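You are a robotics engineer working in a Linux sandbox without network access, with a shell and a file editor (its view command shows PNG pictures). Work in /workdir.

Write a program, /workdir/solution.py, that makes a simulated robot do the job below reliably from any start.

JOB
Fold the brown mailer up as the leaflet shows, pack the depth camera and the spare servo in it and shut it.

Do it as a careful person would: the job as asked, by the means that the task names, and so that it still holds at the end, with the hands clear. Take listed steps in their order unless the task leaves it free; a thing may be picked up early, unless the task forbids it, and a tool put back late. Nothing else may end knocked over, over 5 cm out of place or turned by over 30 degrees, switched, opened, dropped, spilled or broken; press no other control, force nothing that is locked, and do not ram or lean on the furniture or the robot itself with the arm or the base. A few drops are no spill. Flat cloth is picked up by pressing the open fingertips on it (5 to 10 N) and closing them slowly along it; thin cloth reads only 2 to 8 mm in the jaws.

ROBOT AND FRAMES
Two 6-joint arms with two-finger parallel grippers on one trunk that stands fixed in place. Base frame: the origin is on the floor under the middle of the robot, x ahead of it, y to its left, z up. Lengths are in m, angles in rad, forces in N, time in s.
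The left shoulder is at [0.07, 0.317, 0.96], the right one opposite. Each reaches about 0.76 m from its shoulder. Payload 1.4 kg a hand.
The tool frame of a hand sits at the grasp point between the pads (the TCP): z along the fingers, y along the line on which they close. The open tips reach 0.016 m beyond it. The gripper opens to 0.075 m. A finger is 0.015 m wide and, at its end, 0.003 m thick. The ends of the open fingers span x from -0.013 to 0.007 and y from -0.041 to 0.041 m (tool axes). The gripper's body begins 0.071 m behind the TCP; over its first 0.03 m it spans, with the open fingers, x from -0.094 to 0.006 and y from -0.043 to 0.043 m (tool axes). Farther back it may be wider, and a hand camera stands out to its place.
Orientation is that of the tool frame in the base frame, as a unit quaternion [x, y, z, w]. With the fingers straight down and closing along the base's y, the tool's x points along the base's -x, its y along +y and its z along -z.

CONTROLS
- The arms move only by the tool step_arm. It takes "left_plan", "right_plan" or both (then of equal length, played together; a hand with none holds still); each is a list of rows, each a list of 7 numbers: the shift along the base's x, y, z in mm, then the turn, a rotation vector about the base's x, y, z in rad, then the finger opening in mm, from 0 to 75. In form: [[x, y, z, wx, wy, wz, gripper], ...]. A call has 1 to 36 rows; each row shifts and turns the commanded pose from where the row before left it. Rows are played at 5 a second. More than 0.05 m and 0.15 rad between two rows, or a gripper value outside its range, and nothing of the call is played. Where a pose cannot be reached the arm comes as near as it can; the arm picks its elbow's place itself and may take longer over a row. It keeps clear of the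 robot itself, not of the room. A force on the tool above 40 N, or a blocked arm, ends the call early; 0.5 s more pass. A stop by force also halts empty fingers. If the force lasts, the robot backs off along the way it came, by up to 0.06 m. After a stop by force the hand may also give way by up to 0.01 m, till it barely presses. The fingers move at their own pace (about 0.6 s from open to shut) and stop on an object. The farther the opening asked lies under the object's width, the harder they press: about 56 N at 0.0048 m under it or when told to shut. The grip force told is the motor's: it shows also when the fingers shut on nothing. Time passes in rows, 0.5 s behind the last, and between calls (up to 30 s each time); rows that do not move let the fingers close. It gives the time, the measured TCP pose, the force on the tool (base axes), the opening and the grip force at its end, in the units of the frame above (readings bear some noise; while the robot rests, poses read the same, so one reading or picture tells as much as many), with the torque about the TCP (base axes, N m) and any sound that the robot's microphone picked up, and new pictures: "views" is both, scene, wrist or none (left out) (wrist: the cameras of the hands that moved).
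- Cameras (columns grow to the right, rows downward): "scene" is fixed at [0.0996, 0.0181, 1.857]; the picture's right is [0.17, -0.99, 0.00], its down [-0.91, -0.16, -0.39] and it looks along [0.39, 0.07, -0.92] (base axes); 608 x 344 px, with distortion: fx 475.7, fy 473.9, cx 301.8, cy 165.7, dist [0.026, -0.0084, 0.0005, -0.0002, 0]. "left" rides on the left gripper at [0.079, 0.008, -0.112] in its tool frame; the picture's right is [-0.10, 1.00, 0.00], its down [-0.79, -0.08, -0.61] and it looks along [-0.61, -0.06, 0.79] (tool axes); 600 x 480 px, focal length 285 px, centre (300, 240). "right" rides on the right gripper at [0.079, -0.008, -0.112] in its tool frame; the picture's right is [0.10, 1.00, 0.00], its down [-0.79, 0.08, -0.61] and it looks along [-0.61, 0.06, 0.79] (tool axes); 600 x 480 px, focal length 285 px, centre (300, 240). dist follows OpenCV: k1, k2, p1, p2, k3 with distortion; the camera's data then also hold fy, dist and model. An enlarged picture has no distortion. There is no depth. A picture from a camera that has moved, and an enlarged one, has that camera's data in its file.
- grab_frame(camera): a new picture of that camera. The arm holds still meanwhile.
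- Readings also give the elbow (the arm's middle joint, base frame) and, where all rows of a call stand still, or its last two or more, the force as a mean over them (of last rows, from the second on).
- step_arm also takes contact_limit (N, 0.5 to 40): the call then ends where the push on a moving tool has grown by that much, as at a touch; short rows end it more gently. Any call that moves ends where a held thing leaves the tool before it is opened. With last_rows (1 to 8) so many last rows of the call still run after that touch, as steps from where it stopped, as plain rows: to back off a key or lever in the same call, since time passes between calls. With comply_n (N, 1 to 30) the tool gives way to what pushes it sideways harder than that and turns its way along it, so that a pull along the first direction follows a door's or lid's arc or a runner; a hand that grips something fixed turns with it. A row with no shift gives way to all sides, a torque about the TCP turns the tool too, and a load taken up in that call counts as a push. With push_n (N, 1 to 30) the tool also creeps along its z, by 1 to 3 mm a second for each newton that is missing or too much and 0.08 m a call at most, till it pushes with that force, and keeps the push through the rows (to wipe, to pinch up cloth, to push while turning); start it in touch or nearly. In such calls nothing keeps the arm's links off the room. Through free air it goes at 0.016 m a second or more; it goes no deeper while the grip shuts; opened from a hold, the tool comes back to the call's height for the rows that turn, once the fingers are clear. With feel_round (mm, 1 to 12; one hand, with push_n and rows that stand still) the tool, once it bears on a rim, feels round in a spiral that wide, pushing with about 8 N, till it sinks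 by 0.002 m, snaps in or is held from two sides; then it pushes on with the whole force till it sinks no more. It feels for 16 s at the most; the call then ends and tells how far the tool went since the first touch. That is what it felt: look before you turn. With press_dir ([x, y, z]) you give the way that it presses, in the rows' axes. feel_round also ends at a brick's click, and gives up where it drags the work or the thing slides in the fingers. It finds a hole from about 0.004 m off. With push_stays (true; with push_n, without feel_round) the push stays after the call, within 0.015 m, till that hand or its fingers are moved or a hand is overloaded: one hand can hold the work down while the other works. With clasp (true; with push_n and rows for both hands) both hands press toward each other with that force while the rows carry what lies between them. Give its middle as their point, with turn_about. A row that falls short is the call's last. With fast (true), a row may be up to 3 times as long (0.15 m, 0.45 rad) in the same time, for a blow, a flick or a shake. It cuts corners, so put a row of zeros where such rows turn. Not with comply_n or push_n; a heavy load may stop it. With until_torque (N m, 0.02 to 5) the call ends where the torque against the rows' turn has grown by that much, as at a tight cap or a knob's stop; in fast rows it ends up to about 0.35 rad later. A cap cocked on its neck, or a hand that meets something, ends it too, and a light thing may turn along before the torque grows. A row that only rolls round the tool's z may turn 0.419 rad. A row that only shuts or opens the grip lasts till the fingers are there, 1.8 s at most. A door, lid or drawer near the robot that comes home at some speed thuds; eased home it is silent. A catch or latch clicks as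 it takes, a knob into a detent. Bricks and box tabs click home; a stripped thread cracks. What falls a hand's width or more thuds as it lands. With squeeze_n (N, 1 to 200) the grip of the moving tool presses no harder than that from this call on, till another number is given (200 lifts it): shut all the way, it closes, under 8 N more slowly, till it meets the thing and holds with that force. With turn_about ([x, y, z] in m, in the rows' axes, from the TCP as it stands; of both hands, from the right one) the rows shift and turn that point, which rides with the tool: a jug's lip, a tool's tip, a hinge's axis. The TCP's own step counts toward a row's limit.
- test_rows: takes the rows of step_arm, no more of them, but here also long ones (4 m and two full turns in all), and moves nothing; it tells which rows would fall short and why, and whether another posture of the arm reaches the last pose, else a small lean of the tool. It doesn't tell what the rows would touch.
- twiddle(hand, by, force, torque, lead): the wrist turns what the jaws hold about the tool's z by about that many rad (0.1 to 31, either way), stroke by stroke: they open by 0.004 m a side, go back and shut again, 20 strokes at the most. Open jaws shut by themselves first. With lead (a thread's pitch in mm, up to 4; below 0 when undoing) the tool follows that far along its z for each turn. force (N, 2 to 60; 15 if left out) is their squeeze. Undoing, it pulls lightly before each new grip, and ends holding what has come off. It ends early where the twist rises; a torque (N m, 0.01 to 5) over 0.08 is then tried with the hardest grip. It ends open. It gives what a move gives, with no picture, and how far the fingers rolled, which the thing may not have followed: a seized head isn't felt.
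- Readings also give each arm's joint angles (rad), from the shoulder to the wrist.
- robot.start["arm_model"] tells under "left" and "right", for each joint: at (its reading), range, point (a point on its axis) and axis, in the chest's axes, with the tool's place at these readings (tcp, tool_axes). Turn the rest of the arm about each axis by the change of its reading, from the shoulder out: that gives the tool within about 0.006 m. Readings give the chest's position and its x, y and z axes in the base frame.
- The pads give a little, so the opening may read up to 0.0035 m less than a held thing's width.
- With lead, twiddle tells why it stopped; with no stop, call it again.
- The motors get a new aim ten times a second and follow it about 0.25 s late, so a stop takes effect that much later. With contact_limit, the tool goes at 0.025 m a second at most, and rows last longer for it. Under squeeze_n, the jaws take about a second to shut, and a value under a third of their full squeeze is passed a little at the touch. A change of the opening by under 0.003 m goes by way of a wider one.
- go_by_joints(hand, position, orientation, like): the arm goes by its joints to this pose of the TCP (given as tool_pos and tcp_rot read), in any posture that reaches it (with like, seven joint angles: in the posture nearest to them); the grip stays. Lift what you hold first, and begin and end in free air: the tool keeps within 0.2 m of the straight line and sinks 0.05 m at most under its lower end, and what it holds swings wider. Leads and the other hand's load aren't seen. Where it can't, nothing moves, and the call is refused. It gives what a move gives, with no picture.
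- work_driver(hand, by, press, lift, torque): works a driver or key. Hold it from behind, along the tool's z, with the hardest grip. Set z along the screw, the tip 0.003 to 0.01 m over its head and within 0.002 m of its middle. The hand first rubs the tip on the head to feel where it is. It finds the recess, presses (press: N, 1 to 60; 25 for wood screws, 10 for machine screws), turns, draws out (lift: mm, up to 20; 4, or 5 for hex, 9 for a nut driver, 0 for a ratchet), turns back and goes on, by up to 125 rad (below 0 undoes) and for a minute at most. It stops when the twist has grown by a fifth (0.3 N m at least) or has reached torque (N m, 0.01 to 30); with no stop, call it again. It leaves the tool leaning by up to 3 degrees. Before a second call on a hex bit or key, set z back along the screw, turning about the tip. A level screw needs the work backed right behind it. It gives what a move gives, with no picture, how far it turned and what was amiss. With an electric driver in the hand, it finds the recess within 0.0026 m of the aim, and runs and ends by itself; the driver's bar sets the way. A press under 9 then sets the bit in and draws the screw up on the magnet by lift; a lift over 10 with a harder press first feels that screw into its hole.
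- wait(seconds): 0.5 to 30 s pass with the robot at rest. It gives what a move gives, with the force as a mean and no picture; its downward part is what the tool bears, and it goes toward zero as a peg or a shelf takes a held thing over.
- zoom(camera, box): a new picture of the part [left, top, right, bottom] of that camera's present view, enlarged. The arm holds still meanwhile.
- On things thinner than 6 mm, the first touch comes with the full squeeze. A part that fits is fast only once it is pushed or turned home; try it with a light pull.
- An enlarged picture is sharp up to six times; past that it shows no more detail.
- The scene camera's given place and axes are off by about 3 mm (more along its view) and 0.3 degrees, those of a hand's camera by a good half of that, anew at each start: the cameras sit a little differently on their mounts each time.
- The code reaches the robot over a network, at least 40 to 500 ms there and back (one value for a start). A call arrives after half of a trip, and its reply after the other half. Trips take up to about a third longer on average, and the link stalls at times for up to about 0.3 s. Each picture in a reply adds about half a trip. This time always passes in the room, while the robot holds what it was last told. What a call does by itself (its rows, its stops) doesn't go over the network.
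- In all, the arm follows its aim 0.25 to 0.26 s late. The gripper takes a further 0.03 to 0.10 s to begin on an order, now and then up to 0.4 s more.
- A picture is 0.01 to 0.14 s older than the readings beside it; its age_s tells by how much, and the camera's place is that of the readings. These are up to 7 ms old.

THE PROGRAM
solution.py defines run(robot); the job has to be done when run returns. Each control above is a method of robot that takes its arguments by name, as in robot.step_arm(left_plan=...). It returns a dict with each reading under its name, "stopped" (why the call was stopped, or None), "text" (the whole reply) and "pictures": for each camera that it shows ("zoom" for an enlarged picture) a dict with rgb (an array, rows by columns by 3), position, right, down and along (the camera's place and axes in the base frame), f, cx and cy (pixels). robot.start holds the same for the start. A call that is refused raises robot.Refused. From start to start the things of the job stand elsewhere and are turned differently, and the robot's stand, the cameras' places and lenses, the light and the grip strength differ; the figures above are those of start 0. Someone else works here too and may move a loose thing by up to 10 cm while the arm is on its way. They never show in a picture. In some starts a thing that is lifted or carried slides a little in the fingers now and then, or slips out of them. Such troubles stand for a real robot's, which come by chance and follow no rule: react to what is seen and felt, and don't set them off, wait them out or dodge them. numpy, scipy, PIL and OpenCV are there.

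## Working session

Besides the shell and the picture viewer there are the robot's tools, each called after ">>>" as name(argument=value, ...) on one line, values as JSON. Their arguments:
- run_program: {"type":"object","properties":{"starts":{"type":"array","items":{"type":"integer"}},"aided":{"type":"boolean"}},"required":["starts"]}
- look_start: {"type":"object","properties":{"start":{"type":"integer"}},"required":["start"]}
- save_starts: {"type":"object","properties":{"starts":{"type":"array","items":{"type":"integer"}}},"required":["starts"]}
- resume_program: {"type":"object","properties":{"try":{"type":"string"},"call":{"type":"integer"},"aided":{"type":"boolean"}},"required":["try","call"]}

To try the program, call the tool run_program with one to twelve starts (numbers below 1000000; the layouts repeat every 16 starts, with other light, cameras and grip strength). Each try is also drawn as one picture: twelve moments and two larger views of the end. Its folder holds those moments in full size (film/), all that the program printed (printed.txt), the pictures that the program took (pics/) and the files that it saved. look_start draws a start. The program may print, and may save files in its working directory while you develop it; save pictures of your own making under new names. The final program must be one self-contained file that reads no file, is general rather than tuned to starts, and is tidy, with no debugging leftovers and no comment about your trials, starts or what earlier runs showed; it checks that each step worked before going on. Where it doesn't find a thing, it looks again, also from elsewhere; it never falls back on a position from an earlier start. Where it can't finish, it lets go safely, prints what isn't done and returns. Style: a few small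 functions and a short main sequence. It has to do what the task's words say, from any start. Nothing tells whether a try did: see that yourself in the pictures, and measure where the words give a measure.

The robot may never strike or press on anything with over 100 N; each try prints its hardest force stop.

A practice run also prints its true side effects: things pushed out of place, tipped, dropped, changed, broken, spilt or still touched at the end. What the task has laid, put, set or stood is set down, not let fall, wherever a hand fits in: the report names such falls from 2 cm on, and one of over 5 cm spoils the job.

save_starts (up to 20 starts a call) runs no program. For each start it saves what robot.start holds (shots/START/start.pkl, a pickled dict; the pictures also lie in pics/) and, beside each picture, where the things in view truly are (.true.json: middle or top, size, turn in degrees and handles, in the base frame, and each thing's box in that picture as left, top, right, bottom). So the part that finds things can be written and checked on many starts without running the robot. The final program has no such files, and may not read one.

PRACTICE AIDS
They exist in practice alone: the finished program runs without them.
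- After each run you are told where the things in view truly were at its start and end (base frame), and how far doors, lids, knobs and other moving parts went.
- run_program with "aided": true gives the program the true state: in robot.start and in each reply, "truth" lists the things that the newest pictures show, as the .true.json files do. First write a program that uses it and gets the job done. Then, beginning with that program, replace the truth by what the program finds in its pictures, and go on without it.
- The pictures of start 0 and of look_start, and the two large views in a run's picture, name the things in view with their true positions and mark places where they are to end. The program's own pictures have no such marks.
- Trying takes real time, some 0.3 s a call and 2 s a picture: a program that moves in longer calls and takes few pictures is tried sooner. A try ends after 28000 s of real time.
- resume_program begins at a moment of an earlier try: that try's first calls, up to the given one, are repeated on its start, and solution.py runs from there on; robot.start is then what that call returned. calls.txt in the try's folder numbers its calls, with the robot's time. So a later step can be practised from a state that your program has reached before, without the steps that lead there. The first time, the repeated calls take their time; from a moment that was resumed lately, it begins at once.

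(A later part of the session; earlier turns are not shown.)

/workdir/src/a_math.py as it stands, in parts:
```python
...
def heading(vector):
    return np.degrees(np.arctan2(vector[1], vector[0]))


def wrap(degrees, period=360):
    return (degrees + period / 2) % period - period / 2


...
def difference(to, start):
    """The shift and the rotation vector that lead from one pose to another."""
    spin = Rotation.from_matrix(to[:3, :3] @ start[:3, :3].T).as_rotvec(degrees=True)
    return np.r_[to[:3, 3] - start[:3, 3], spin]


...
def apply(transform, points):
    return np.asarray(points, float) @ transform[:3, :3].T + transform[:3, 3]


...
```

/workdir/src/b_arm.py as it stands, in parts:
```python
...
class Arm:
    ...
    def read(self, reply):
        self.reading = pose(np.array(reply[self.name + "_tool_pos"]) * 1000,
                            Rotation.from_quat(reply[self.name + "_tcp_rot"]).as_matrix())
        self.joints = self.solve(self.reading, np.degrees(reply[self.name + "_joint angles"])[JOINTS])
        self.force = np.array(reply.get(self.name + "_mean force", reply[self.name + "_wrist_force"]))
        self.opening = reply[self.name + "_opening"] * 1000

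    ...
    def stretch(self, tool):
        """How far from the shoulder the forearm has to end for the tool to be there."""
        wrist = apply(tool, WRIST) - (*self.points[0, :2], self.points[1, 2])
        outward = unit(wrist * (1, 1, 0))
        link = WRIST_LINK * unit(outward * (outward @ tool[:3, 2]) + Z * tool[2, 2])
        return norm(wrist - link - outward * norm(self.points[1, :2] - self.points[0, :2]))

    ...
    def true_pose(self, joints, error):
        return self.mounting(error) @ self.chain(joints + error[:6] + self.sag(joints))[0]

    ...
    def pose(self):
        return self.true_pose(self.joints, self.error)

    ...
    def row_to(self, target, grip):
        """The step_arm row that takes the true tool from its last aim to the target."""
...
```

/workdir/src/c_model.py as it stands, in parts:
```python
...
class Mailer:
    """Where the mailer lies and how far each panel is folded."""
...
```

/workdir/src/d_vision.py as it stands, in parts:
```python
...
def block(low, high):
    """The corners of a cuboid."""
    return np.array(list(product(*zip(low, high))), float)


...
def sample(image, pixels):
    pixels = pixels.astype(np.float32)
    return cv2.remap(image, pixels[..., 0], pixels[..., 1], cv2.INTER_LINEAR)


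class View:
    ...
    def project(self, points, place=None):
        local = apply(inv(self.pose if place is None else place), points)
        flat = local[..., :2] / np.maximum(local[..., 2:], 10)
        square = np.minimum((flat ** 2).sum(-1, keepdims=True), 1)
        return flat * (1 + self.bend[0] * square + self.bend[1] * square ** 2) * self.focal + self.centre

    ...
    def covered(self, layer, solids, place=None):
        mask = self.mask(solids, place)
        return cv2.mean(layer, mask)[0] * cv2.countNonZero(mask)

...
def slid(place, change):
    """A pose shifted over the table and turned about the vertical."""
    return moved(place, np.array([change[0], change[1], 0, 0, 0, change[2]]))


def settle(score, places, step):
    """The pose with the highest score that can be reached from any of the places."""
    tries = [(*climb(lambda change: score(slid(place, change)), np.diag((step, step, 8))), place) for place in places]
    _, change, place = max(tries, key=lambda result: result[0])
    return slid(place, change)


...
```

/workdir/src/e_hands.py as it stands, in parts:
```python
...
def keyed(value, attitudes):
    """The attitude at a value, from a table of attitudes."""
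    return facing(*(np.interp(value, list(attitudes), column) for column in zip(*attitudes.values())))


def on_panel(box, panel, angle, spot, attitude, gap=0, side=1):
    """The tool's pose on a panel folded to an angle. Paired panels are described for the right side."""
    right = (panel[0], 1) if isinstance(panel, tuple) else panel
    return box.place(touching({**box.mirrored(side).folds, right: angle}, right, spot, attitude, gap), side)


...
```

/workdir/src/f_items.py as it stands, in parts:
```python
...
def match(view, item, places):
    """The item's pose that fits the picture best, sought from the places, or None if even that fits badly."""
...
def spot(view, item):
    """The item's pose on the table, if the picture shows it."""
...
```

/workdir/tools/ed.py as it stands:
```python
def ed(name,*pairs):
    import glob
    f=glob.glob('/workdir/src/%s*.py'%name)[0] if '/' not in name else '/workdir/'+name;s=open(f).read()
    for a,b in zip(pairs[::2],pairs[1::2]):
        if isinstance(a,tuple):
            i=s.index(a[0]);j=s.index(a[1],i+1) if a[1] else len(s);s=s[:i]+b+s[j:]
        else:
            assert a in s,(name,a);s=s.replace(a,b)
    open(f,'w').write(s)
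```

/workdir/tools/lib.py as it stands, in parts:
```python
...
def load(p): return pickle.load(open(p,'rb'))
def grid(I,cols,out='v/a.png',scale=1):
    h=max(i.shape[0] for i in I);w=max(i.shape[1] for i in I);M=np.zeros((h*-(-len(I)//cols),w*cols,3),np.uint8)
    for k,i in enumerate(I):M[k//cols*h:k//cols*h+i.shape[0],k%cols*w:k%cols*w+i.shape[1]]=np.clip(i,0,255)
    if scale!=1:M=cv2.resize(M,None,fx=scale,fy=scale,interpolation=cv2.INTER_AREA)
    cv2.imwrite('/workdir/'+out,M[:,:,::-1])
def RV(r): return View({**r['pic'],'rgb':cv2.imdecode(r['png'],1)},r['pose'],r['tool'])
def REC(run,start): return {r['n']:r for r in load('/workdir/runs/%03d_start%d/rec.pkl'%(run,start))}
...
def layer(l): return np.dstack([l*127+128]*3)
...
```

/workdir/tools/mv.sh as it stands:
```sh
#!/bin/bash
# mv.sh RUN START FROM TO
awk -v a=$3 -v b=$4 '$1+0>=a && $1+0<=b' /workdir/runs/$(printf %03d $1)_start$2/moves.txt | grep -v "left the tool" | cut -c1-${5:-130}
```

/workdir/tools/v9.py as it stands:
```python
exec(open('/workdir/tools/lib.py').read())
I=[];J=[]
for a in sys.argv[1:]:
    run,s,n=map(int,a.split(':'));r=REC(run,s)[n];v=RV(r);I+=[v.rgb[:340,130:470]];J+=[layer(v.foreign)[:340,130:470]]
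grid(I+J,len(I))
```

>>> resume_program(try="057_start20", call=129, aided=true)

```text
start 20: the program ran to its end; ended at 240 s after 6 calls; force stops 0; side effects: mailer is still touched; mailer front is still touched; picture: runs/058_start20/film.png
truly, at the start (base frame, m): brown mailer middle [0.427, -0.009, 0.741], turned -68.0 degrees; depth camera middle [0.409, -0.364, 0.749], turned -140.0 degrees; brown mailer inside top [0.43, -0.008, 0.743], turned -68.0 degrees; spare servo middle [0.498, 0.174, 0.75], turned 75.0 degrees; brown mailer right front ear middle [0.39, -0.134, 0.741], turned to -0.0 degrees (shut 90.0, open 0.0); brown mailer right wall top middle [0.482, -0.146, 0.741], turned to -0.0 degrees (shut 90.0, open 0.0); brown mailer right inner wall middle [0.494, -0.177, 0.741], turned to -0.0 degrees (shut 90.0, open 0.0); brown mailer right outer wall middle [0.469, -0.115, 0.741], turned to -0.0 degrees (shut 90.0, open 0.0); brown mailer front wall middle [0.351, -0.04, 0.741], turned to 0.0 degrees (shut 90.0, open 0.0); brown mailer right back ear middle [0.54, -0.074, 0.741], turned to 0.0 degrees (shut 90.0, open 0.0); brown mailer left front ear middle [0.314, 0.056, 0.741], turned to -0.0 degrees (shut 90.0, open 0.0); brown mailer back wall middle [0.503, 0.021, 0.741], turned to -0.0 degrees (shut 90.0, open 0.0); brown mailer left outer wall middle [0.384, 0.097, 0.741], turned to -0.0 degrees (shut 90.0, open 0.0); brown mailer left inner wall middle [0.359, 0.159, 0.741], turned to -0.0 degrees (shut 90.0, open 0.0); brown mailer right lid wing middle [0.613, -0.036, 0.741], turned to 0.0 degrees (shut 90.0, open 0.0); brown mailer left wall top middle [0.371, 0.128, 0.741], turned to -0.0 degrees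 (shut 90.0, open 0.0)
truly, at the end (base frame, m): brown mailer middle [0.39, -0.078, 0.742], turned -5.0 degrees; depth camera middle [0.383, -0.403, 0.749], turned 180.0 degrees; brown mailer inside top [0.39, -0.074, 0.743], turned -5.0 degrees; spare servo middle [0.38, 0.401, 0.75], turned -143.0 degrees; brown mailer front wall middle [0.383, -0.159, 0.747], turned to 10.8 degrees (shut 90.0, open 0.0); brown mailer right front ear middle [0.486, -0.166, 0.747], turned to 0.1 degrees (shut 90.0, open 0.0); brown mailer right outer wall middle [0.504, -0.087, 0.742], turned to 0.3 degrees (shut 90.0, open 0.0); brown mailer left front ear middle [0.281, -0.149, 0.747], turned to 0.4 degrees (shut 90.0, open 0.0); brown mailer right wall top middle [0.537, -0.09, 0.742], turned to -0.0 degrees (shut 90.0, open 0.0); brown mailer left outer wall middle [0.276, -0.068, 0.742], turned to 0.0 degrees (shut 90.0, open 0.0); brown mailer back wall middle [0.397, 0.004, 0.742], turned to -0.1 degrees (shut 90.0, open 0.0); brown mailer right back ear middle [0.499, -0.006, 0.742], turned to 0.5 degrees (shut 90.0, open 0.0); brown mailer right inner wall middle [0.57, -0.092, 0.742], turned to -0.0 degrees (shut 90.0, open 0.0); brown mailer left wall top middle [0.243, -0.066, 0.742], turned to -0.0 degrees (shut 90.0, open 0.0); brown mailer left back ear middle [0.294, 0.011, 0.742], turned to 0.5 degrees (shut 90.0, open 0.0); brown mailer tuck flap middle [0.409, 0.161, 0.742], turned to 0.5 degrees (shut 90.0, open 0.0)
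truly, parts that move: brown mailer right front ear turns from 90 (shut) to 0 (open) degrees: -0 at the start, -0 to 0.1 on the way, 0.1 at the end; brown mailer right wall top turns from 90 (shut) to 0 (open) degrees: -0 at the start, -0 to -0 on the way, -0 at the end; brown mailer right inner wall turns from 90 (shut) to 0 (open) degrees: -0 at the start, -0 to -0 on the way, -0 at the end; brown mailer right outer wall turns from 90 (shut) to 0 (open) degrees: -0 at the start, -0 to 0.3 on the way, 0.3 at the end; brown mailer front wall turns from 90 (shut) to 0 (open) degrees: 0 at the start, 0 to 10.8 on the way, 10.8 at the end; brown mailer right back ear turns from 90 (shut) to 0 (open) degrees: 0 at the start, 0 to 0.5 on the way, 0.5 at the end; brown mailer left front ear turns from 90 (shut) to 0 (open) degrees: -0 at the start, -0 to 0.4 on the way, 0.4 at the end; brown mailer back wall turns from 90 (shut) to 0 (open) degrees: -0 at the start, -0.2 to -0 on the way, -0.1 at the end
time: 237.3
left_tool_pos: [0.4043, 0.16, 0.9524]
left_tcp_rot: [0.651, 0.718, -0.155, 0.194]
left_wrist_force: [1.4, -0.5, -1.0]
left_mean force: [1.89, -0.6, -0.06]
left_moment: [-0.05, -0.03, 0.02]
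left_opening: 0.075
left_finger_force: 0.1
left_joint angles: [0.288, 0.234, 0.0, 1.679, 0.995, 1.122, -1.131]
left_elbow: [0.138, 0.2769, 1.2171]
right_tool_pos: [0.4071, -0.1404, 0.7728]
right_tcp_rot: [0.001, 0.948, -0.318, 0.031]
right_wrist_force: [4.6, 3.1, 14.7]
right_mean force: [1.32, 0.26, 15.78]
right_moment: [0.32, 0.03, -0.04]
right_opening: 0.0462
right_finger_force: 0.0
right_joint angles: [0.599, 1.107, 0.0, 1.117, 1.269, 2.129, 0.702]
right_elbow: [0.2711, -0.1558, 1.0778]
right joints allow a turn about the tool's z of: [1.222, -2.793]
chest position: [-0.0002, 0.0001, 0.96]
chest axes: [[1.0, 0.0, 0.0002], [0.0, 1.0, -0.0001], [-0.0002, 0.0001, 1.0]]
[0, 0, 0, 0, 0, 0, 45] every row is in reach
[0, 0, 0, 0, 0, 0, 75] every row is in reach
[0, 0, 0, 0.03, 0, 0, 75] every row is in reach
[0, 0, 0, -0.03, 0, 0, 75] every row is in reach
[0, 0, 3, 0, 0, 0, 75] every row is in reach
time: 240.0
left_tool_pos: [0.4043, 0.1601, 0.9525]
left_tcp_rot: [0.651, 0.718, -0.155, 0.194]
left_wrist_force: [2.5, -0.3, -0.9]
left_mean force: [1.65, -0.36, -0.46]
left_moment: [-0.03, 0.0, 0.02]
left_opening: 0.075
left_finger_force: 0.1
left_joint angles: [0.288, 0.234, 0.0, 1.679, 0.995, 1.
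```

```bash
cd /workdir && cat > solution.py <<'EOF'
def run(robot):
    for row in ([1e-9,0,0,1e-11,0,0,75],[1e-3,0,0,1e-5,0,0,75],[0.01,0.01,-0.01,1e-4,0,0,75],[0,0,0,0,0,0.02,75],[0,0,0,0,0,-0.02,75],[0,0,0,0,0.02,0,75],[0,0,0,0,-0.02,0,75],[0,0,0,0.1,0,0,75],[0,0,0,0.2,0,0,75],[0,0,0,0.3,0,0,75]):
        print(row,robot.test_rows(right_plan=[row])['text'][:200])
    for row in ([1e-4,0,0,1e-6,0,0,75],[1e-4,0,0,1e-6,0,0,75],[0,0,1,0,0,0,75]):
        r=robot.step_arm(right_plan=[row]*3);print([l for l in r['text'].split('\n') if 'reach' in l],r['right_joint angles'])
EOF
```

```text
(no output)
```

>>> resume_program(try="057_start20", call=129, aided=true)

```text
start 20: the program ran to its end; ended at 243 s after 13 calls; force stops 0; side effects: mailer is still touched; mailer front is still touched; picture: runs/059_start20/film.png
truly, at the start (base frame, m): brown mailer middle [0.427, -0.009, 0.741], turned -68.0 degrees; depth camera middle [0.409, -0.364, 0.749], turned -140.0 degrees; brown mailer inside top [0.43, -0.008, 0.743], turned -68.0 degrees; spare servo middle [0.498, 0.174, 0.75], turned 75.0 degrees; brown mailer right front ear middle [0.39, -0.134, 0.741], turned to -0.0 degrees (shut 90.0, open 0.0); brown mailer right wall top middle [0.482, -0.146, 0.741], turned to -0.0 degrees (shut 90.0, open 0.0); brown mailer right inner wall middle [0.494, -0.177, 0.741], turned to -0.0 degrees (shut 90.0, open 0.0); brown mailer right outer wall middle [0.469, -0.115, 0.741], turned to -0.0 degrees (shut 90.0, open 0.0); brown mailer front wall middle [0.351, -0.04, 0.741], turned to 0.0 degrees (shut 90.0, open 0.0); brown mailer right back ear middle [0.54, -0.074, 0.741], turned to 0.0 degrees (shut 90.0, open 0.0); brown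 mailer left front ear middle [0.314, 0.056, 0.741], turned to -0.0 degrees (shut 90.0, open 0.0); brown mailer back wall middle [0.503, 0.021, 0.741], turned to -0.0 degrees (shut 90.0, open 0.0); brown mailer left outer wall middle [0.384, 0.097, 0.741], turned to -0.0 degrees (shut 90.0, open 0.0); brown mailer left inner wall middle [0.359, 0.159, 0.741], turned to -0.0 degrees (shut 90.0, open 0.0); brown mailer right lid wing middle [0.613, -0.036, 0.741], turned to 0.0 degrees (shut 90.0, open 0.0); brown mailer left wall top middle [0.371, 0.128, 0.741], turned to -0.0 degrees (shut 90.0, open 0.0)
truly, at the end (base frame, m): brown mailer middle [0.39, -0.077, 0.742], turned -5.0 degrees; depth camera middle [0.383, -0.403, 0.749], turned 180.0 degrees; brown mailer inside top [0.39, -0.073, 0.743], turned -5.0 degrees; spare servo middle [0.38, 0.401, 0.75], turned -143.0 degrees; brown mailer front wall middle [0.383, -0.158, 0.747], turned to 10.8 degrees (shut 90.0, open 0.0); brown mailer right front ear middle [0.486, -0.166, 0.747], turned to 0.1 degrees (shut 90.0, open 0.0); brown mailer right outer wall middle [0.504, -0.087, 0.742], turned to 0.2 degrees (shut 90.0, open 0.0); brown mailer left front ear middle [0.281, -0.149, 0.747], turned to 0.4 degrees (shut 90.0, open 0.0); brown mailer right wall top middle [0.537, -0.089, 0.742], turned to -0.0 degrees (shut 90.0, open 0.0); brown mailer left outer wall middle [0.276, -0.068, 0.742], turned to 0.0 degrees (shut 90.0, open 0.0); brown mailer back wall middle [0.397, 0.004, 0.742], turned to -0.0 degrees (shut 90.0, open 0.0); brown mailer right back ear middle [0.499, -0.005, 0.742], turned to 0.5 degrees (shut 90.0, open 0.0); brown mailer right inner wall middle [0.57, -0.092, 0.742], turned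 to -0.0 degrees (shut 90.0, open 0.0); brown mailer left wall top middle [0.243, -0.065, 0.742], turned to -0.0 degrees (shut 90.0, open 0.0); brown mailer left back ear middle [0.294, 0.011, 0.742], turned to 0.5 degrees (shut 90.0, open 0.0); brown mailer tuck flap middle [0.409, 0.161, 0.742], turned to 0.5 degrees (shut 90.0, open 0.0)
truly, parts that move: brown mailer right front ear turns from 90 (shut) to 0 (open) degrees: -0 at the start, -0 to 0.1 on the way, 0.1 at the end; brown mailer right wall top turns from 90 (shut) to 0 (open) degrees: -0 at the start, -0 to -0 on the way, -0 at the end; brown mailer right inner wall turns from 90 (shut) to 0 (open) degrees: -0 at the start, -0 to -0 on the way, -0 at the end; brown mailer right outer wall turns from 90 (shut) to 0 (open) degrees: -0 at the start, -0 to 0.3 on the way, 0.2 at the end; brown mailer front wall turns from 90 (shut) to 0 (open) degrees: 0 at the start, 0 to 10.8 on the way, 10.8 at the end; brown mailer right back ear turns from 90 (shut) to 0 (open) degrees: 0 at the start, 0 to 0.5 on the way, 0.5 at the end; brown mailer left front ear turns from 90 (shut) to 0 (open) degrees: -0 at the start, -0 to 0.4 on the way, 0.4 at the end; brown mailer back wall turns from 90 (shut) to 0 (open) degrees: -0 at the start, -0.1 to -0 on the way, -0 at the end
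[1e-09, 0, 0, 1e-11, 0, 0, 75] every row is in reach
[0.001, 0, 0, 1e-05, 0, 0, 75] every row is in reach
[0.01, 0.01, -0.01, 0.0001, 0, 0, 75] every row is in reach
[0, 0, 0, 0, 0, 0.02, 75] every row is in reach
[0, 0, 0, 0, 0, -0.02, 75] every row is in reach
[0, 0, 0, 0, 0.02, 0, 75] every row is in reach
[0, 0, 0, 0, -0.02, 0, 75] every row is in reach
[0, 0, 0, 0.1, 0, 0, 75] every row is in reach
[0, 0, 0, 0.2, 0, 0, 75] every row is in reach
[0, 0, 0, 0.3, 0, 0, 75] every row is in reach
["right hand out of reach, approached as far as the arm can: row 1 (row 1: the arm can't take that pose from this posture; short by 0.0 m and 0.087 rad)"] [0.597, 1.1, 0.0, 1.112, 1.316, 2.168, 0.695]
[] [0.597, 1.1, 0.0, 1.112, 1.316, 2.168, 0.695]
[] [0.616, 1.173, 0.0, 1.005, 1.4, 2.199, 0.696]
```

```bash
cd /workdir && tools/mv.sh 57 7 399 412 150; echo; tools/mv.sh 57 7 541 570 150; echo; tools/mv.sh 57 17 372 385 150
```

```text
399   servo (379 404 3)e(4 -0 3)
400 point_at l(-396 -53 120) r(272 -90 242)g72.7
401   servo (379 404 2)e(4 -0 2)
402 point_at l(-405 -52 118) r(272 -90 242)g72.7
403   servo (379 403 4)e(4 -1 4)
404 pick_up l(-404 -40 22)g64.3
405 !! stopped in row 5 (left hand): the force on the tool passed its limit at 46 N (the readings are from after the stop); the commanded pose is now 
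405 pick_up l(-404 -41 4)g64.0
405 FAILED stopped in row 5 (left hand): the force on the tool passed its limit at 46 N (the readings are from after the stop); the commanded pose is 
406 back_off l(-403 -41 7)g64.3 r(274 -85 244)g72.7
407 back_off l(-402 -42 8)g64.3
408 !! left hand out of reach, approached as far as the arm can: row 4 (row 4: the arm would meet the robot's body; short by 0.01 m and 0.0 rad)
408 back_off l(-402 -67 34)g64.3
409 back_off r(276 -78 246)g72.7
410 observe l(-189 -7 195) r(193 -0 197)g72.7

541 _ l(-103 -156 195)
541 == 16 fold the tuck flap t=1259
542 shut_lid l(-3 45 203) r(-6 99 89)g69.6
543 shut_lid l(-4 -14 138) r(-8 61 91)g69.6 B=91 flap=104 lid=13
544 shut_lid l(-1 -29 104) r(-7 48 86)g69.6 d(-1 -4 1) Lw=82 flap=116 lid=24
545 shut_lid l(1 -24 87) r(-8 55 86)g69.6 d(-3 -12 2) flap=118
546 shut_lid l(2 -8 76) r(-6 72 75)g69.4 d(-2 -17 -1) Lw=80 flap=123 lid=16
547 shut_lid l(2 -2 60) r(-7 80 71)g69.4 d(-1 -11 -1) flap=111 lid=11
548 shut_lid r(-8 82 69)g69.4 d(-0 -2 0) flap=112 lid=9
549 shut_lid l(-0 -25 131) d(0 -3 0) flap=70 lid=10
550 shut_lid r(-6 87 62)g69.6 d(-1 -8 -1)
551 insist r(-2 89 59)F(-7 2 -3)g69.4 d(-0 -2 0)
552 insist r(-3 88 58)g69.4 d(2 -1 -3)
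553 shut_lid r(33 107 124)g69.6
554 observe l(-97 -101 197) r(97 226 196)g73.6 flap=66 lid=8
556  see (367 62 -147) e(4 -0 0) mf0.00 lid=7/8 flap=68/66 B=93/91
556 AGAIN shut the lid
557 !! right hand out of reach, approached as far as the arm can: row 16 (row 16: the arm would meet the robot's body; short by 0.008 m and 0.0 rad)
557 take r(83 -53 59)F(6 3 5)g29.5 d(-29 12 -1) flap=84 lid=12
557 FAILED a pose is out of reach
558 back_off l(-66 -114 198) r(83 -52 60)g29.5
559 back_off l(-65 -114 198)
560 back_off r(83 -53 60)g29.5
561 back_off r(119 -59 147)g29.5 flap=70
561 AGAIN shut the lid
562 observe l(-62 -170 195) r(105 160 195)
565  see (402 68 -148) e(6 -0 0) mf0.00 lid=11/11 flap=70/70 B=92/91
566 take r(84 -53 56)F(9 1 18)g29.7 d(-54 6 -2) RF=91 flap=78
567 take r(87 -44 55)F(3 1 16) d(-4 -5 -2) flap=70
567 FAILED the hand has missed the card
568 back_off l(8 -174 195) r(85 -44 57)
569 back_off l(8 -174 195)
570 back_off r(85 -44 58)

372   servo (380 402 -2)e(-4 -5 -2)
373 point_at l(-405 -51 122) r(266 -118 241)
374   servo (380 402 -1)e(-4 -5 -1)
375 pick_up l(-402 -41 25)g63.5
376 pick_up l(-403 -39 6)g63.5
377 insist l(-402 -38 6)g63.5
378 pick_up l(-402 -37 6)
379 pick_up l(-403 -37 22)
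379 FAILED the servo is not in the hand
380 back_off l(-402 -37 21) r(266 -116 242)
381 back_off l(-402 -38 20)
382 !! left hand out of reach, approached as far as the arm can: row 5 (row 5: the arm would meet the robot's body; short by 0.003 m and 0.0 rad)
382 back_off l(-407 -74 60)
383 back_off r(266 -114 243)
384 observe l(-184 -10 194) r(195 -24 197)
```

```bash
cd /workdir && for s in 17 18 3 21 7 8 29 31; do echo -n "$s: "; sed -n '/== 13/,/== 15/p' runs/057_start$s/moves.txt | grep -E "insist|see|fold_wing" | grep -oE "[LR]w=[0-9/]+" | awk -F= '$2+0>78' | tr '\n' ' '; echo; done; sed -n '/== 13/,/== 14/p' runs/057_start7/moves.txt | cut -c1-130 | tail -16; grep servo runs/057_start7/log.txt | tail -7
```

```text
17: Lw=86 Lw=146 Lw=149 Lw=88 Lw=92/88 Rw=82 Rw=145 Rw=149 Rw=150 Rw=88 Rw=90/88 
18: Lw=89 Lw=149 Lw=155 Lw=90 Lw=90/90 Rw=87 Rw=148 Rw=150 Rw=154 Rw=155 Rw=91 Rw=90/91 
3: Lw=86 Lw=143 Lw=149 Lw=151 Lw=88 Lw=90/88 Rw=80 Rw=149 Rw=151 Rw=154 Rw=156 Rw=91 Rw=94/91 
21: Lw=84 Lw=147 Lw=151 Lw=154 Lw=90 Lw=92/90 Rw=84 Rw=146 Rw=149 Rw=152 Rw=89 Rw=90/89 
7: Lw=130 Lw=134 Lw=136 Lw=138 Lw=80 Lw=85/80 Rw=83 Rw=154 Rw=90 Rw=90/90 
8: Lw=80 Lw=149 Lw=152 Lw=157 Lw=92 Lw=91/92 Rw=84 Rw=137 Rw=142 Rw=144 Rw=84 Rw=86/84 
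29: Lw=91 Lw=151 Lw=154 Lw=89 Lw=90/89 Rw=79 Rw=141 Rw=144 Rw=146 Rw=150 Rw=87 Rw=90/87 
31: Lw=148 Lw=152 Lw=156 Lw=92 Lw=90/92 Rw=82 Rw=146 Rw=148 Rw=152 Rw=154 Rw=91 Rw=90/91 
489 carry r(23 57 148)g2.2 d(-1 -8 1) tilt1
490 fold_wing l(-163 99 157)F(-2 -7 -0) tilt1
491 fold_wing l(-124 71 120) tilt1
492 fold_wing l(-115 29 118) d(0 -2 1) Lw=32
493 fold_wing l(-82 10 116) Lw=77
494 fold_wing l(-48 21 116) d(1 3 -1) Lw=130
495 insist l(-48 24 118) Lw=134
496 insist l(-46 26 120) Lw=136
497 insist l(-44 26 123) Lw=138
498 fold_wing l(-159 7 161) Lw=80 lid=2
499 let_go r(21 55 147)g50.3 flap=9
500 let_go r(71 58 190)F(-2 -8 -2)g50.3
501 observe l(-181 69 196) r(169 -66 196)
503  see (380 -49 -72) e(2 -2 -0) mf0.00 Lw=85/80
504 _ l(-181 69 196)
504 == 14 fold the lid's wings t=1165
401   servo (379 404 2)e(4 -0 2)
403   servo (379 403 4)e(4 -1 4)
415   servo (379 403 1)e(4 -1 1)
417   servo (379 403 -1)e(4 -1 -1)
419   servo (379 402 -0)e(4 -2 0)
436   servo (436 26 2)e(4 -4 3)
438 == 12 pack the servo t=1034
```

```bash
cd /workdir && cat >> tools/lib.py <<'EOF'
def CKP(run,s,k):
    ck=pickle.loads(load('/workdir/runs/%03d_start%d/ck.pkl'%(run,s))[k]);A={}
    for side,d in zip((-1,1),ck['arms']):A[side]=Arm.__new__(Arm);A[side].__dict__=d
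    return A,Mailer(*ck['box'])
EOF
cat > /tmp/k.py <<'EOF'
exec(open('/workdir/tools/lib.py').read())
for s,side in((7,-1),(17,-1),(8,-1),(8,1),(7,1),(29,1)):
    A,box=CKP(57,s,14+(side>0));a=A[side]
    def at(fold, gap=0):return on_panel(box, ("wing", side), fold, (114, 172), keyed(fold, WING_ATTITUDES), gap, side)
    for i in range(30):a.row_to(at(0),0)
    for f in range(0,153,4):
        a.row_to(at(f),0)
        if f in(80,152):print(s,side,f,a.aim_joints,apply(a.true_pose(a.aim_joints,a.error),TIP)-apply(at(f),TIP),apply(inv(box.pose)@at(f),TIP),round(a.stretch(at(f))),round(box.folds['back']),round(box.folds['lid']))
EOF
python3 /tmp/k.py;  sed -n '/== 14/,/== 15/p' runs/057_start8/moves.txt | cut -c1-130 | tail -16 | head -9;  sed -n '/== 13/,/== 14/p' runs/057_start8/moves.txt | cut -c1-130 | tail -16 | head -9
```

```text
7 -1 80 [ 30.1   8.3 138.5 -15.2  73.1  30.6] [-0.1  0.  -0.1] [-82.4  11.4 121.5] 237 88 2
7 -1 152 [ 47.8  15.3 135.  -24.9 114.9  46.2] [-0.1  0.1 -0.1] [-36.4  28.7 121.7] 252 88 2
17 -1 80 [ 29.7   6.5 140.4 -17.5  73.7  23.5] [-0.1  0.  -0.1] [-82.4  11.5 121.1] 229 88 3
17 -1 152 [ 47.9  13.7 137.1 -27.6 115.9  39.3] [-0.1  0.1 -0.1] [-36.4  28.7 121.4] 243 88 3
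8 -1 80 [ 29.2   6.1 140.6 -17.5  71.1  23.5] [-0.1  0.  -0.1] [-82.4   8.8 121.2] 227 90 1
8 -1 152 [ 47.6  12.9 137.8 -28.3 113.4  39.6] [-0.1  0.1 -0.1] [-36.4  26.1 121.5] 239 90 1
8 1 80 [ 30.3   5.9 140.5 -19.2  72.3  29.4] [-0.1 -0.  -0.1] [ 82.4   7.6 120.7] 231 91 1
8 1 152 [ 48.7  12.9 137.5 -29.6 114.6  45.3] [-0.1 -0.1 -0.1] [ 36.5  24.8 121.2] 244 91 1
7 1 80 [ 29.9   5.6 141.5 -16.3  72.1  28. ] [-0.1 -0.  -0.1] [ 82.4  11.  121.2] 227 88 3
7 1 152 [ 48.3  12.8 138.1 -26.3 114.5  44. ] [-0.1 -0.1 -0.1] [ 36.4  28.3 121.5] 241 88 3
29 1 80 [ 29.5   7.7 139.8 -14.7  73.2  27.8] [-0.1 -0.  -0.1] [ 82.4   8.2 119.8] 229 89 4
29 1 152 [ 47.6  14.7 136.7 -25.  115.3  43.4] [-0.1 -0.1 -0.1] [ 36.5  25.3 120.7] 243 89 4
415 carry l(-22 41 147)g2.3 d(-1 -7 0) lid=0
416 fold_wing r(165 86 158)F(2 -7 -0)
417 fold_wing r(126 56 118)F(-3 7 -2)
418 fold_wing r(115 13 118) d(1 -2 -1) Rw=37
419 fold_wing r(84 -6 115) Rw=84
420 fold_wing r(49 8 116) d(-1 3 0) Rw=137
421 insist r(47 12 119)F(6 -4 0) Rw=142
422 insist r(47 12 120) Rw=144
423 insist r(47 13 121)
396 carry r(24 40 145)g2.2 d(0 -9 1) tilt1
397 fold_wing l(-158 94 160)F(-1 -7 -1) tilt1
398 fold_wing l(-120 65 121)F(3 7 -0)
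399 fold_wing l(-111 22 119) d(0 -2 0) Lw=27
400 fold_wing l(-81 1 115) Lw=80
401 fold_wing l(-45 16 117) d(-0 2 0) Lw=149
402 insist l(-43 16 117) Lw=152 lid=0
403 insist l(-37 17 122) Lw=157
404 insist l(-36 16 123)
```

```bash
cd /workdir && for s in 21 29 3; do echo "## $s"; sed -n '1,/== 1 /p' runs/057_start$s/log.txt | grep -E "camera|FAILED" | cut -c1-70 | sed 's/depth camera//' | tr '\n' '|'; echo; done; echo; sed -n '/== 11/,/== 13 /p' runs/057_start18/log.txt | grep -E "servo|camera|FAILED" | cut -c1-70 | tr '\n' '|'; echo;  tools/mv.sh 57 18 449 456 120; tools/mv.sh 57 21 78 84
```

```text
## 21
63    (379 -248 156)e(-6 -0 -1)|65    (381 -246 157)e(-4 2 0)|67 FAILED the  is out of reach|72    (380 -248 -23)e(-5 0 0)|74    (381 -248 -24)e(-4 0 -1)|78    (381 -247 -23)e(-4 1 0)|83 FAILED the  is not in the hand|99    (311 -271 -25)e(-4 1 1)|101    (311 -270 -26)e(-4 2 0)|105    (310 -270 -25)e(-5 2 1)|116    (382 -405 -1)e(-4 0 0)|118    (381 -404 -0)e(-5 1 1)|
## 29
52    (598 -139 159)e(2 4 3)|54    (599 -135 158)e(3 8 2)|56 FAILED the  is out of reach|61    (598 -136 -23)e(2 7 1)|63    (598 -135 -22)e(2 8 2)|67    (597 -135 -22)e(1 8 2)|78    (384 -403 -1)e(7 5 0)|80    (383 -404 -1)e(6 4 0)|
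## 3
36    (312 -111 -71)e(-20 4 1)|38    (312 -111 -72)e(-20 4 -0)|42    (311 -110 -71)e(-21 5 1)|47 FAILED the  is not in the hand|55    (381 -118 -76)e(-20 4 1)|57    (380 -117 -77)e(-21 5 -0)|61    (380 -117 -76)e(-21 5 1)|72    (381 -405 -1)e(-17 3 -0)|74    (379 -403 -1)e(-19 5 -0)|

369   servo (439 403 -48)e(6 4 4)|371   servo (437 405 126)e(4 6 178)|375   servo (437 401 -52)e(4 2 -0)|375 FAILED the servo is no longer where it was|384   servo (441 403 -49)e(8 4 3)|386   servo (440 403 -50)e(7 4 2)|390   servo (440 401 -57)e(7 2 -5)|404   servo (442 404 162)e(5 5 165)|406   servo (443 403 -8)e(6 4 -5)|408   servo (444 402 -1)e(7 3 2)|425   servo (486 25 -4)e(10 3 -1)|427 == 12 pack the servo t=991|441   depth camera (445 -406 -1)e(12 2 -0)|443   depth camera (444 -405 -1)e(11 3 -0)|445   depth camera (445 -404 -1)e(12 4 -0)|463   depth camera (410 8 -133)e(12 8 0)|465 == 13 pack the depth camera t=1059|
449 pick_up r(286 284 9)g31.2
450 pick_up r(282 287 25)g31.2
451 pack r(11 -8 97)F(9 -2 -1)g31.2 d(-1 -1 0)
452 pack r(9 -8 42)g31.2
453 !! stopped in row 10 (right hand): the force on the tool changed by as much as was asked; the commanded pose now lie
453 set_down r(9 -8 30)g31.2
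454 set_down r(10 -8 29)g39.2
455 pack r(15 -9 112)g39.2
456 pack r(177 -30 140)g39.2
78   depth camera (381 -247 -23)e(-4 1 0)
79 pick_up r(279 -37 31)g55.9
80 pick_up r(278 -35 9)g55.9
81 insist r(280 -35 7)g55.9
82 pick_up r(281 -36 7)
83 pick_up r(280 -35 22)
83 FAILED the depth camera is not in the hand
84 back_off l(-234 60 240) r(280 -35 21)
```

```bash
cd /workdir && cat > tools/inbox.py <<'EOF'
exec(open('/workdir/tools/lib.py').read())
for d in sorted(glob.glob('/workdir/runs/%s_*/rec.pkl'%sys.argv[1])):
    o=[]
    for r in load(d):
        if len(r.get('places',[]))==4:
            k=r['item'][-5:]
            for kk in (['servo'] if k=='servo' else ['servo','amera']):
                P=inv(r['B'])@r['items'][kk][0];o+=['%s(%.0f %.0f z%.0f %.0f)'%(kk[0],P[0,3],P[1,3],r['items'][kk][1]['centre'][2]*1000-740,heading(P[:,0]))]
    if o:print(d.split('/')[-2],*o)
EOF
python3 tools/inbox.py '05[67]'; sed -n '/== 11/,/== 12 /p' runs/057_start21/moves.txt | grep -E "pick_up|insist|pack|set_down|servo|see" | tail -14 | cut -c1-110; python3 tools/v9.py 57:18:371 57:18:404 2>&1 | tail -3
```

```text
056_start14 s(-26 29 z13 92) s(-27 26 z13 92) a(16 -14 z12 1)
056_start9 s(-28 27 z13 90) s(-29 27 z13 90) a(16 -17 z12 180)
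057_start17 s(-26 27 z13 89) s(-26 26 z13 89) a(19 -13 z12 0)
057_start18 s(-23 26 z13 88) s(-25 22 z13 88) a(19 -21 z12 179)
057_start21 s(-26 24 z13 89) s(-26 22 z13 87) a(22 -9 z24 2)
057_start29 s(-24 28 z13 84) s(-26 25 z13 85) a(18 -17 z12 -3)
057_start3 s(-25 27 z13 88) s(-25 26 z13 89) a(17 -12 z12 -179)
057_start31 s(-29 29 z13 93) s(-28 27 z13 92) a(19 -17 z12 -1)
057_start7 s(-26 27 z13 91) s(-27 26 z13 91) a(17 -10 z12 -178)
057_start8 s(-28 29 z13 91) s(-28 29 z13 91) a(17 -17 z12 1)
456 pick_up l(-397 -56 27)g63.8
457 pick_up l(-397 -58 5)F(1 -2 9)g63.8
458 insist l(-399 -52 8)g63.8
459 pick_up l(-400 -50 9)g39.9
460 pick_up l(-397 -54 22)g39.9
461 pack l(-22 -0 86)g39.9
462 pack l(-25 10 35)g39.9
463 set_down l(-26 14 10)g39.9
464 set_down l(-23 15 11)g47.9 d(-2 -1 -1)
465 pack l(-19 2 110)g47.9
466 pack l(-184 -26 134)g47.9
469  see (385 2 -96) e(-5 0 -0) mf0.01
472   servo (413 22 -5)e(-4 -3 2)
474 == 12 pack the servo t=1064
```

View /workdir/v/a.png

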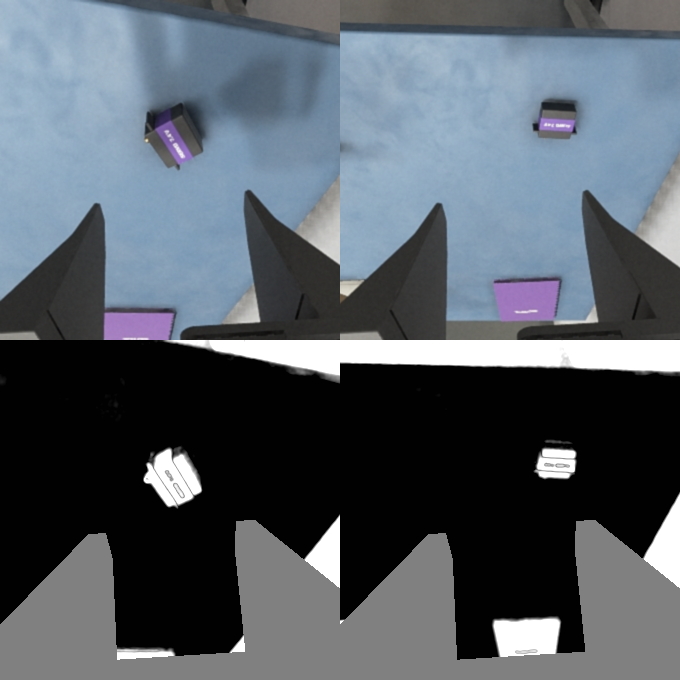

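```bash
cd /workdir && sed -n '/== 12/,/== 13 /p' runs/057_start21/moves.txt | grep -E "pick_up|insist|pack|set_down|camera|see" | tail -19 | cut -c1-100; cat > tools/v10.py <<'EOF'
exec(open('/workdir/tools/lib.py').read())
R={}
for d in sorted(glob.glob('/workdir/runs/%s_*/rec.pkl'%sys.argv[1])):
    for r in load(d):
        if 'item' not in r or r['item'][-5:] not in r['items']:continue
        it=SERVO if r['item']=='servo' else CAMERA;T=r['items'][it.name[-5:]][0];v=RV(r);n=len(r['places'])
        px=v.project(T[:3,3])
        if not (abs(px-v.centre)<v.centre-40).all() or not v.clear[int(px[1]),int(px[0])]:continue
        P=spot(v,it) if n==8 else match(v,it,r['places']);tag='%s:%d'%(d.split('/')[-2].replace('_start',':')[1:],r['n'])
        e=None if P is None else wrap(difference(P,T)[5],360 if it is SERVO else 180)
        R.setdefault((it.name,n),[]).append((tag,e))
for k,L in R.items():
    E=np.array([e for _,e in L if e is not None and abs(e)<20]);print(k,len(L),'rms %.1f'%np.sqrt((E**2).mean()),[(t,e and round(e)) for t,e in L if e is None or abs(e)>6][:12])
EOF
python3 tools/v10.py '05[67]'; python3 - <<'EOF'
import sys;sys.path.insert(0,'/workdir/tools')
from ed import ed
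ed('d_vision','''        self.foreign = np.maximum(np.clip(2.2 - 4 * abs(self.warmth), -1, 1) * self.clear, self.purple)
''','''        dark = np.minimum(3 - 10 * green / np.median(np.r_[green[hue < -0.09], 130]), 2.2 - 4 * self.warmth)
        self.foreign = np.maximum(np.maximum(2.2 - 4 * abs(self.warmth), dark).clip(-1, 1) * self.clear, self.purple)
''')
EOF
python3 tools/v10.py '05[67]'
```

```text
488   depth camera -
490   depth camera -
498   depth camera (380 -406 -1)e(-6 -1 0)
500   depth camera (379 -404 -1)e(-7 1 0)
502   depth camera (380 -405 -1)e(-6 0 0)
503 pick_up r(318 259 39)g55.9
504 pick_up r(317 260 17)g55.9
505 insist r(317 257 11)g55.9
506 pick_up r(317 257 11)g31.2
507 pick_up r(316 260 28)g31.2
508 pack r(22 -13 101)F(7 -1 -1)g31.2
509 pack r(21 -14 46)g31.2
510 set_down r(21 -14 32)g31.2
511 set_down r(23 -15 31)g39.1
512 pack r(25 -19 114)g39.1
513 pack r(183 -43 140)g39.1
517  see (382 1 -129) e(-8 -0 1) mf0.01
520   depth camera (370 -2 -128)e(1 8 0)tilt16
522 == 13 pack the depth camera t=1146
('servo', 8) 59 rms 1.8 [('56:15:30', -174), ('56:15:327', -177), ('56:15:340', -174), ('56:15:353', -179), ('56:15:366', -174), ('56:4:31', -163), ('57:18:404', 165), ('57:8:31', 163)]
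('depth camera', 8) 53 rms 0.9 [('57:21:53', None), ('57:21:55', None), ('57:21:488', None), ('57:3:53', None), ('57:31:432', None), ('57:7:452', None)]
('servo', 1) 77 rms 2.2 [('56:15:357', -6), ('57:18:371', 178), ('57:3:32', 176)]
('depth camera', 1) 59 rms 0.8 [('56:2:52', None), ('56:2:69', None), ('56:2:79', None)]
('servo', 4) 10 rms 2.9 [('57:17:440', -175)]
('depth camera', 4) 10 rms 0.6 []
('servo', 8) 59 rms 2.0 [('56:15:340', -172), ('56:15:366', -172), ('57:31:395', -172)]
('depth camera', 8) 53 rms 0.9 [('57:21:53', None), ('57:21:55', None), ('57:21:488', None), ('57:3:53', None), ('57:31:432', None), ('57:7:452', None)]
('servo', 1) 77 rms 1.5 [('57:18:371', -179)]
('depth camera', 1) 59 rms 0.8 [('56:2:52', None), ('56:2:69', None), ('56:2:79', None)]
('servo', 4) 10 rms 2.9 [('57:17:440', -175)]
('depth camera', 4) 10 rms 0.6 []
```

```bash
cd /workdir && cat > tools/v11.py <<'EOF'
exec(open('/workdir/tools/lib.py').read())
I=[];J=[]
for a in sys.argv[1:]:
    run,s,n=map(int,a.split(':'));r=REC(run,s)[n];it=SERVO if r['item']=='servo' else CAMERA;T=r['items'][it.name[-5:]][0];v=RV(r)
    P=spot(v,it) if len(r['places'])==8 else match(v,it,r['places']);c=v.project(T[:3,3]);h=v.focal[0]*(48 if it is SERVO else 90)/apply(inv(v.pose),T[:3,3])[2];k=100/h
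    M=np.array([[k,0,100-k*c[0]],[0,k,100-k*c[1]]])
    for L,im in((I,v.rgb),(J,layer(v.foreign))):
        im=cv2.warpAffine(np.float32(im),M,(200,200)).clip(0,255).astype('u1')
        if P is not None and L is J:
            for p in it.parts+it.brass:cv2.polylines(im,[cv2.convexHull(np.int32((v.project(apply(P,p))-c)*k+100))],1,(255,0,0),1)
        L.append(im)
grid(I+J,len(I))
EOF
python3 tools/v11.py 57:21:488 57:3:53 57:31:432 57:18:371 57:31:395 56:15:340
```

```text
(no output)
```

View /workdir/v/a.png

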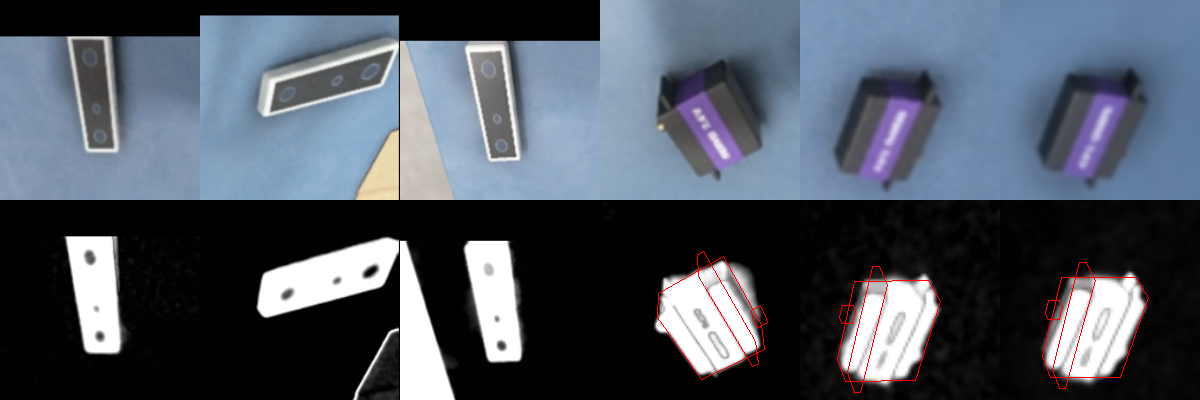

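```bash
cd /workdir && cat > tools/v12.py <<'EOF'
exec(open('/workdir/tools/lib.py').read())
D=[]
for d in sorted(glob.glob('/workdir/runs/05[567]_*/rec.pkl')):
    for r in load(d):
        if r.get('item')!='servo' or 'servo' not in r['items'] or len(r['places'])!=1:continue
        T=r['items']['servo'][0];v=RV(r);P=match(v,SERVO,r['places'])
        if P is not None and abs(difference(P,T)[5])<10:D.append((v,pose(P[:3,3],T[:3,:3])))
print(len(D))
# voxel carving by mean foreign
g=np.stack(np.meshgrid(np.arange(-26,30,1.),np.arange(-32,33,1.),np.arange(-2,25,1.),indexing='ij'),-1)
S=np.array([sample(v.foreign.astype('f4'),v.project(apply(P,g.reshape(len(g),-1,3)))).reshape(g.shape[:3]) for v,P in D])
H=np.array([heading(apply(inv(P),v.pose[:3,3])) for v,P in D]);B=((H+180)//30).astype(int);print(np.bincount(B))
V=np.min([S[B==b].mean(0) for b in set(B)],0)
grid([cv2.resize(layer(V[:,:,z]),None,fx=4,fy=4,interpolation=0) for z in(4,9,14,19)],4)
EOF
python3 tools/v12.py
```

```text
86
[17  2  9  0  2 23  2  1  1  2  0 27]
```

View /workdir/v/a.png

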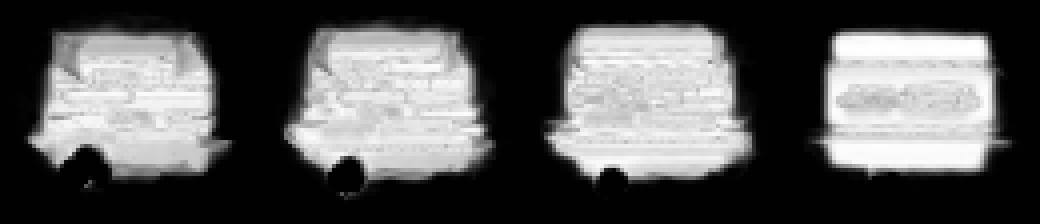

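```bash
cd /workdir && cat > tools/v13.py <<'EOF'
exec(open('/workdir/tools/lib.py').read())
D=[]
for d in sorted(glob.glob('/workdir/runs/05[567]_*/rec.pkl')):
    for r in load(d):
        if r.get('item')!='servo' or 'servo' not in r['items'] or len(r['places'])==4:continue
        T=r['items']['servo'][0];v=RV(r);P=spot(v,SERVO)
        if P is not None:v.brass=v.card.clip(0);D.append((v,pose(P[:3,3],T[:3,:3]),len(r['places'])))
parts=SERVO.parts;around=[p+np.sign(p-p.mean(0))*(9,9,0) for p in parts];top=[block((-9.5,-20,19),(5.5,20,20))];ears=[block((8,22,1),(10,27,19)),block((8,-27,1),(10,-22,19))]
V={'now':[(2,'foreign',parts),(-1,'foreign',around),(1,'purple',SERVO.purple),(5,'card',SERVO.brass)],
'top':[(2,'foreign',parts),(-1,'foreign',around),(1,'purple',top),(5,'brass',SERVO.brass)],
'top1':[(2,'foreign',parts),(-1,'foreign',around[:1]),(1,'purple',top),(5,'brass',SERVO.brass)],
'top0':[(1,'foreign',parts),(1,'purple',top),(5,'brass',SERVO.brass)],
'top00':[(1,'foreign',parts),(1,'purple',top)],}
for k,cues in V.items():
    M=[];E=[]
    for v,P,n in D:
        sc=lambda p:sum(w*v.covered(getattr(v,l),[apply(p,q) for q in ps]) for w,l,ps in cues)
        a,b=[settle(sc,[slid(P,(0,0,y+o)) for y in(-5,5)],4) for o in(0,180)]
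        M.append((sc(a)-sc(b))*(apply(inv(v.pose),P[:3,3])[2]/v.focal[0])**2);E.append(difference(a,P)[5])
    M=np.array(M);E=np.array(E);c=np.array([d[2]==1 for d in D]);print(k,'close',np.percentile(M[c],(0,5,50)).round(),'%.1f'%E[c].std(),'far',np.percentile(M[~c],(0,5,50)).round(),'%.1f'%E[~c].std())
EOF
python3 tools/v13.py
```

```text
now close [-58.  48. 325.] 1.4 far [ -1.  12. 356.] 1.8
top close [-31.  53. 299.] 1.4 far [ 27.  55. 184.] 1.7
top1 close [  5.  66. 343.] 1.3 far [ 33.  58. 214.] 1.6
top0 close [  4.  44. 205.] 1.1 far [ 30.  32. 162.] 1.6
top00 close [  4.  24. 179.] 1.2 far [15. 27. 67.] 1.4
```

```bash
cd /workdir && cat > tools/perr.py <<'EOF'
exec(open('/workdir/tools/lib.py').read())
# box-frame error of each 'see', less the run's median (gauge)
for d in sorted(glob.glob('/workdir/runs/%s_*/rec.pkl'%sys.argv[1])):
    R=[r for r in load(d) if 'S' in r and r['B'] is not None]
    if len(R)<12:continue
    E=np.array([difference(r['S'][0],r['B']) for r in R]);g=np.median(E[:,:3],0);F=np.array([(e[:3]-g)@r['B'][:3,:3] for e,r in zip(E,R)])
    print(d.split('/')[-2][4:],'gauge',g[:2].round(),'sd',F[:,:2].std(0),*['%d(%.0f,%.0f)'%(r['n'],*f[:2]) for r,f in zip(R,F) if norm(f)>3.3])
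EOF
python3 tools/perr.py 057; sed -n '/== 12/,/== 13 /p' runs/057_start21/log.txt | grep see
```

```text
start17 gauge [-6. -5.] sd [1.1 0.8]
start18 gauge [8. 3.] sd [1.1 0.8]
start21 gauge [-4. -0.] sd [0.9 0.8] 517(2,-3)
start29 gauge [2. 3.] sd [1.1 0.8]
start3 gauge [-22.   4.] sd [1.1 0.8]
start31 gauge [ 6. -2.] sd [1.2 0.7]
start7 gauge [ 3. -0.] sd [1.1 0.8]
start8 gauge [-10.  -3.] sd [1.  0.8]
477  see (385 2 -96) e(-5 0 -0) mf0.00
486  see (384 -0 -130) e(-6 -1 0) mf0.01
517  see (382 1 -129) e(-8 -0 1) mf0.01
```

```bash
cd /workdir && for s in 17 3 7 8 31 29; do echo -n "$s: "; sed -n '/== 12/,/== 13 /p' runs/057_start$s/moves.txt | grep -E "^[0-9]+ (pack|set_down)" | cut -d' ' -f3- | head -5 | tr '\n' '|'; echo; done
```

```text
17: r(29 -15 95)F(7 -2 -3)g31.3|r(27 -14 41)g31.3|r(28 -15 15)g31.3|r(27 -15 14)g39.1|r(27 -15 115)g39.1|
3: r(28 -31 96)F(9 -1 -1)g31.1|r(29 -34 41)g31.1|r(27 -33 15)g31.1|r(28 -32 15)g39.2|r(29 -32 117)g39.2|
7: r(16 -8 96)F(7 -2 -1)g31.0|r(14 -8 42)g31.0|r(14 -8 16)g31.0|r(14 -8 15)g39.1|r(14 -8 117)g39.1|
8: r(27 -23 94)F(8 -1 -1)g31.1|r(27 -23 41)g31.1|r(26 -23 13)g31.1|r(26 -23 13)g39.1|r(25 -22 114)g39.1|
31: r(17 -11 95)F(9 -2 -1)g31.2|r(16 -11 40)g31.2|r(16 -10 13)g31.2|r(16 -10 12)g39.2|r(19 -11 116)g39.2|
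29: r(16 -12 99)F(8 -0 -1)g31.1|r(15 -12 44)g31.1|r(15 -12 30)g31.1|r(14 -11 30)g39.0|r(13 -12 115)g39.0|
```

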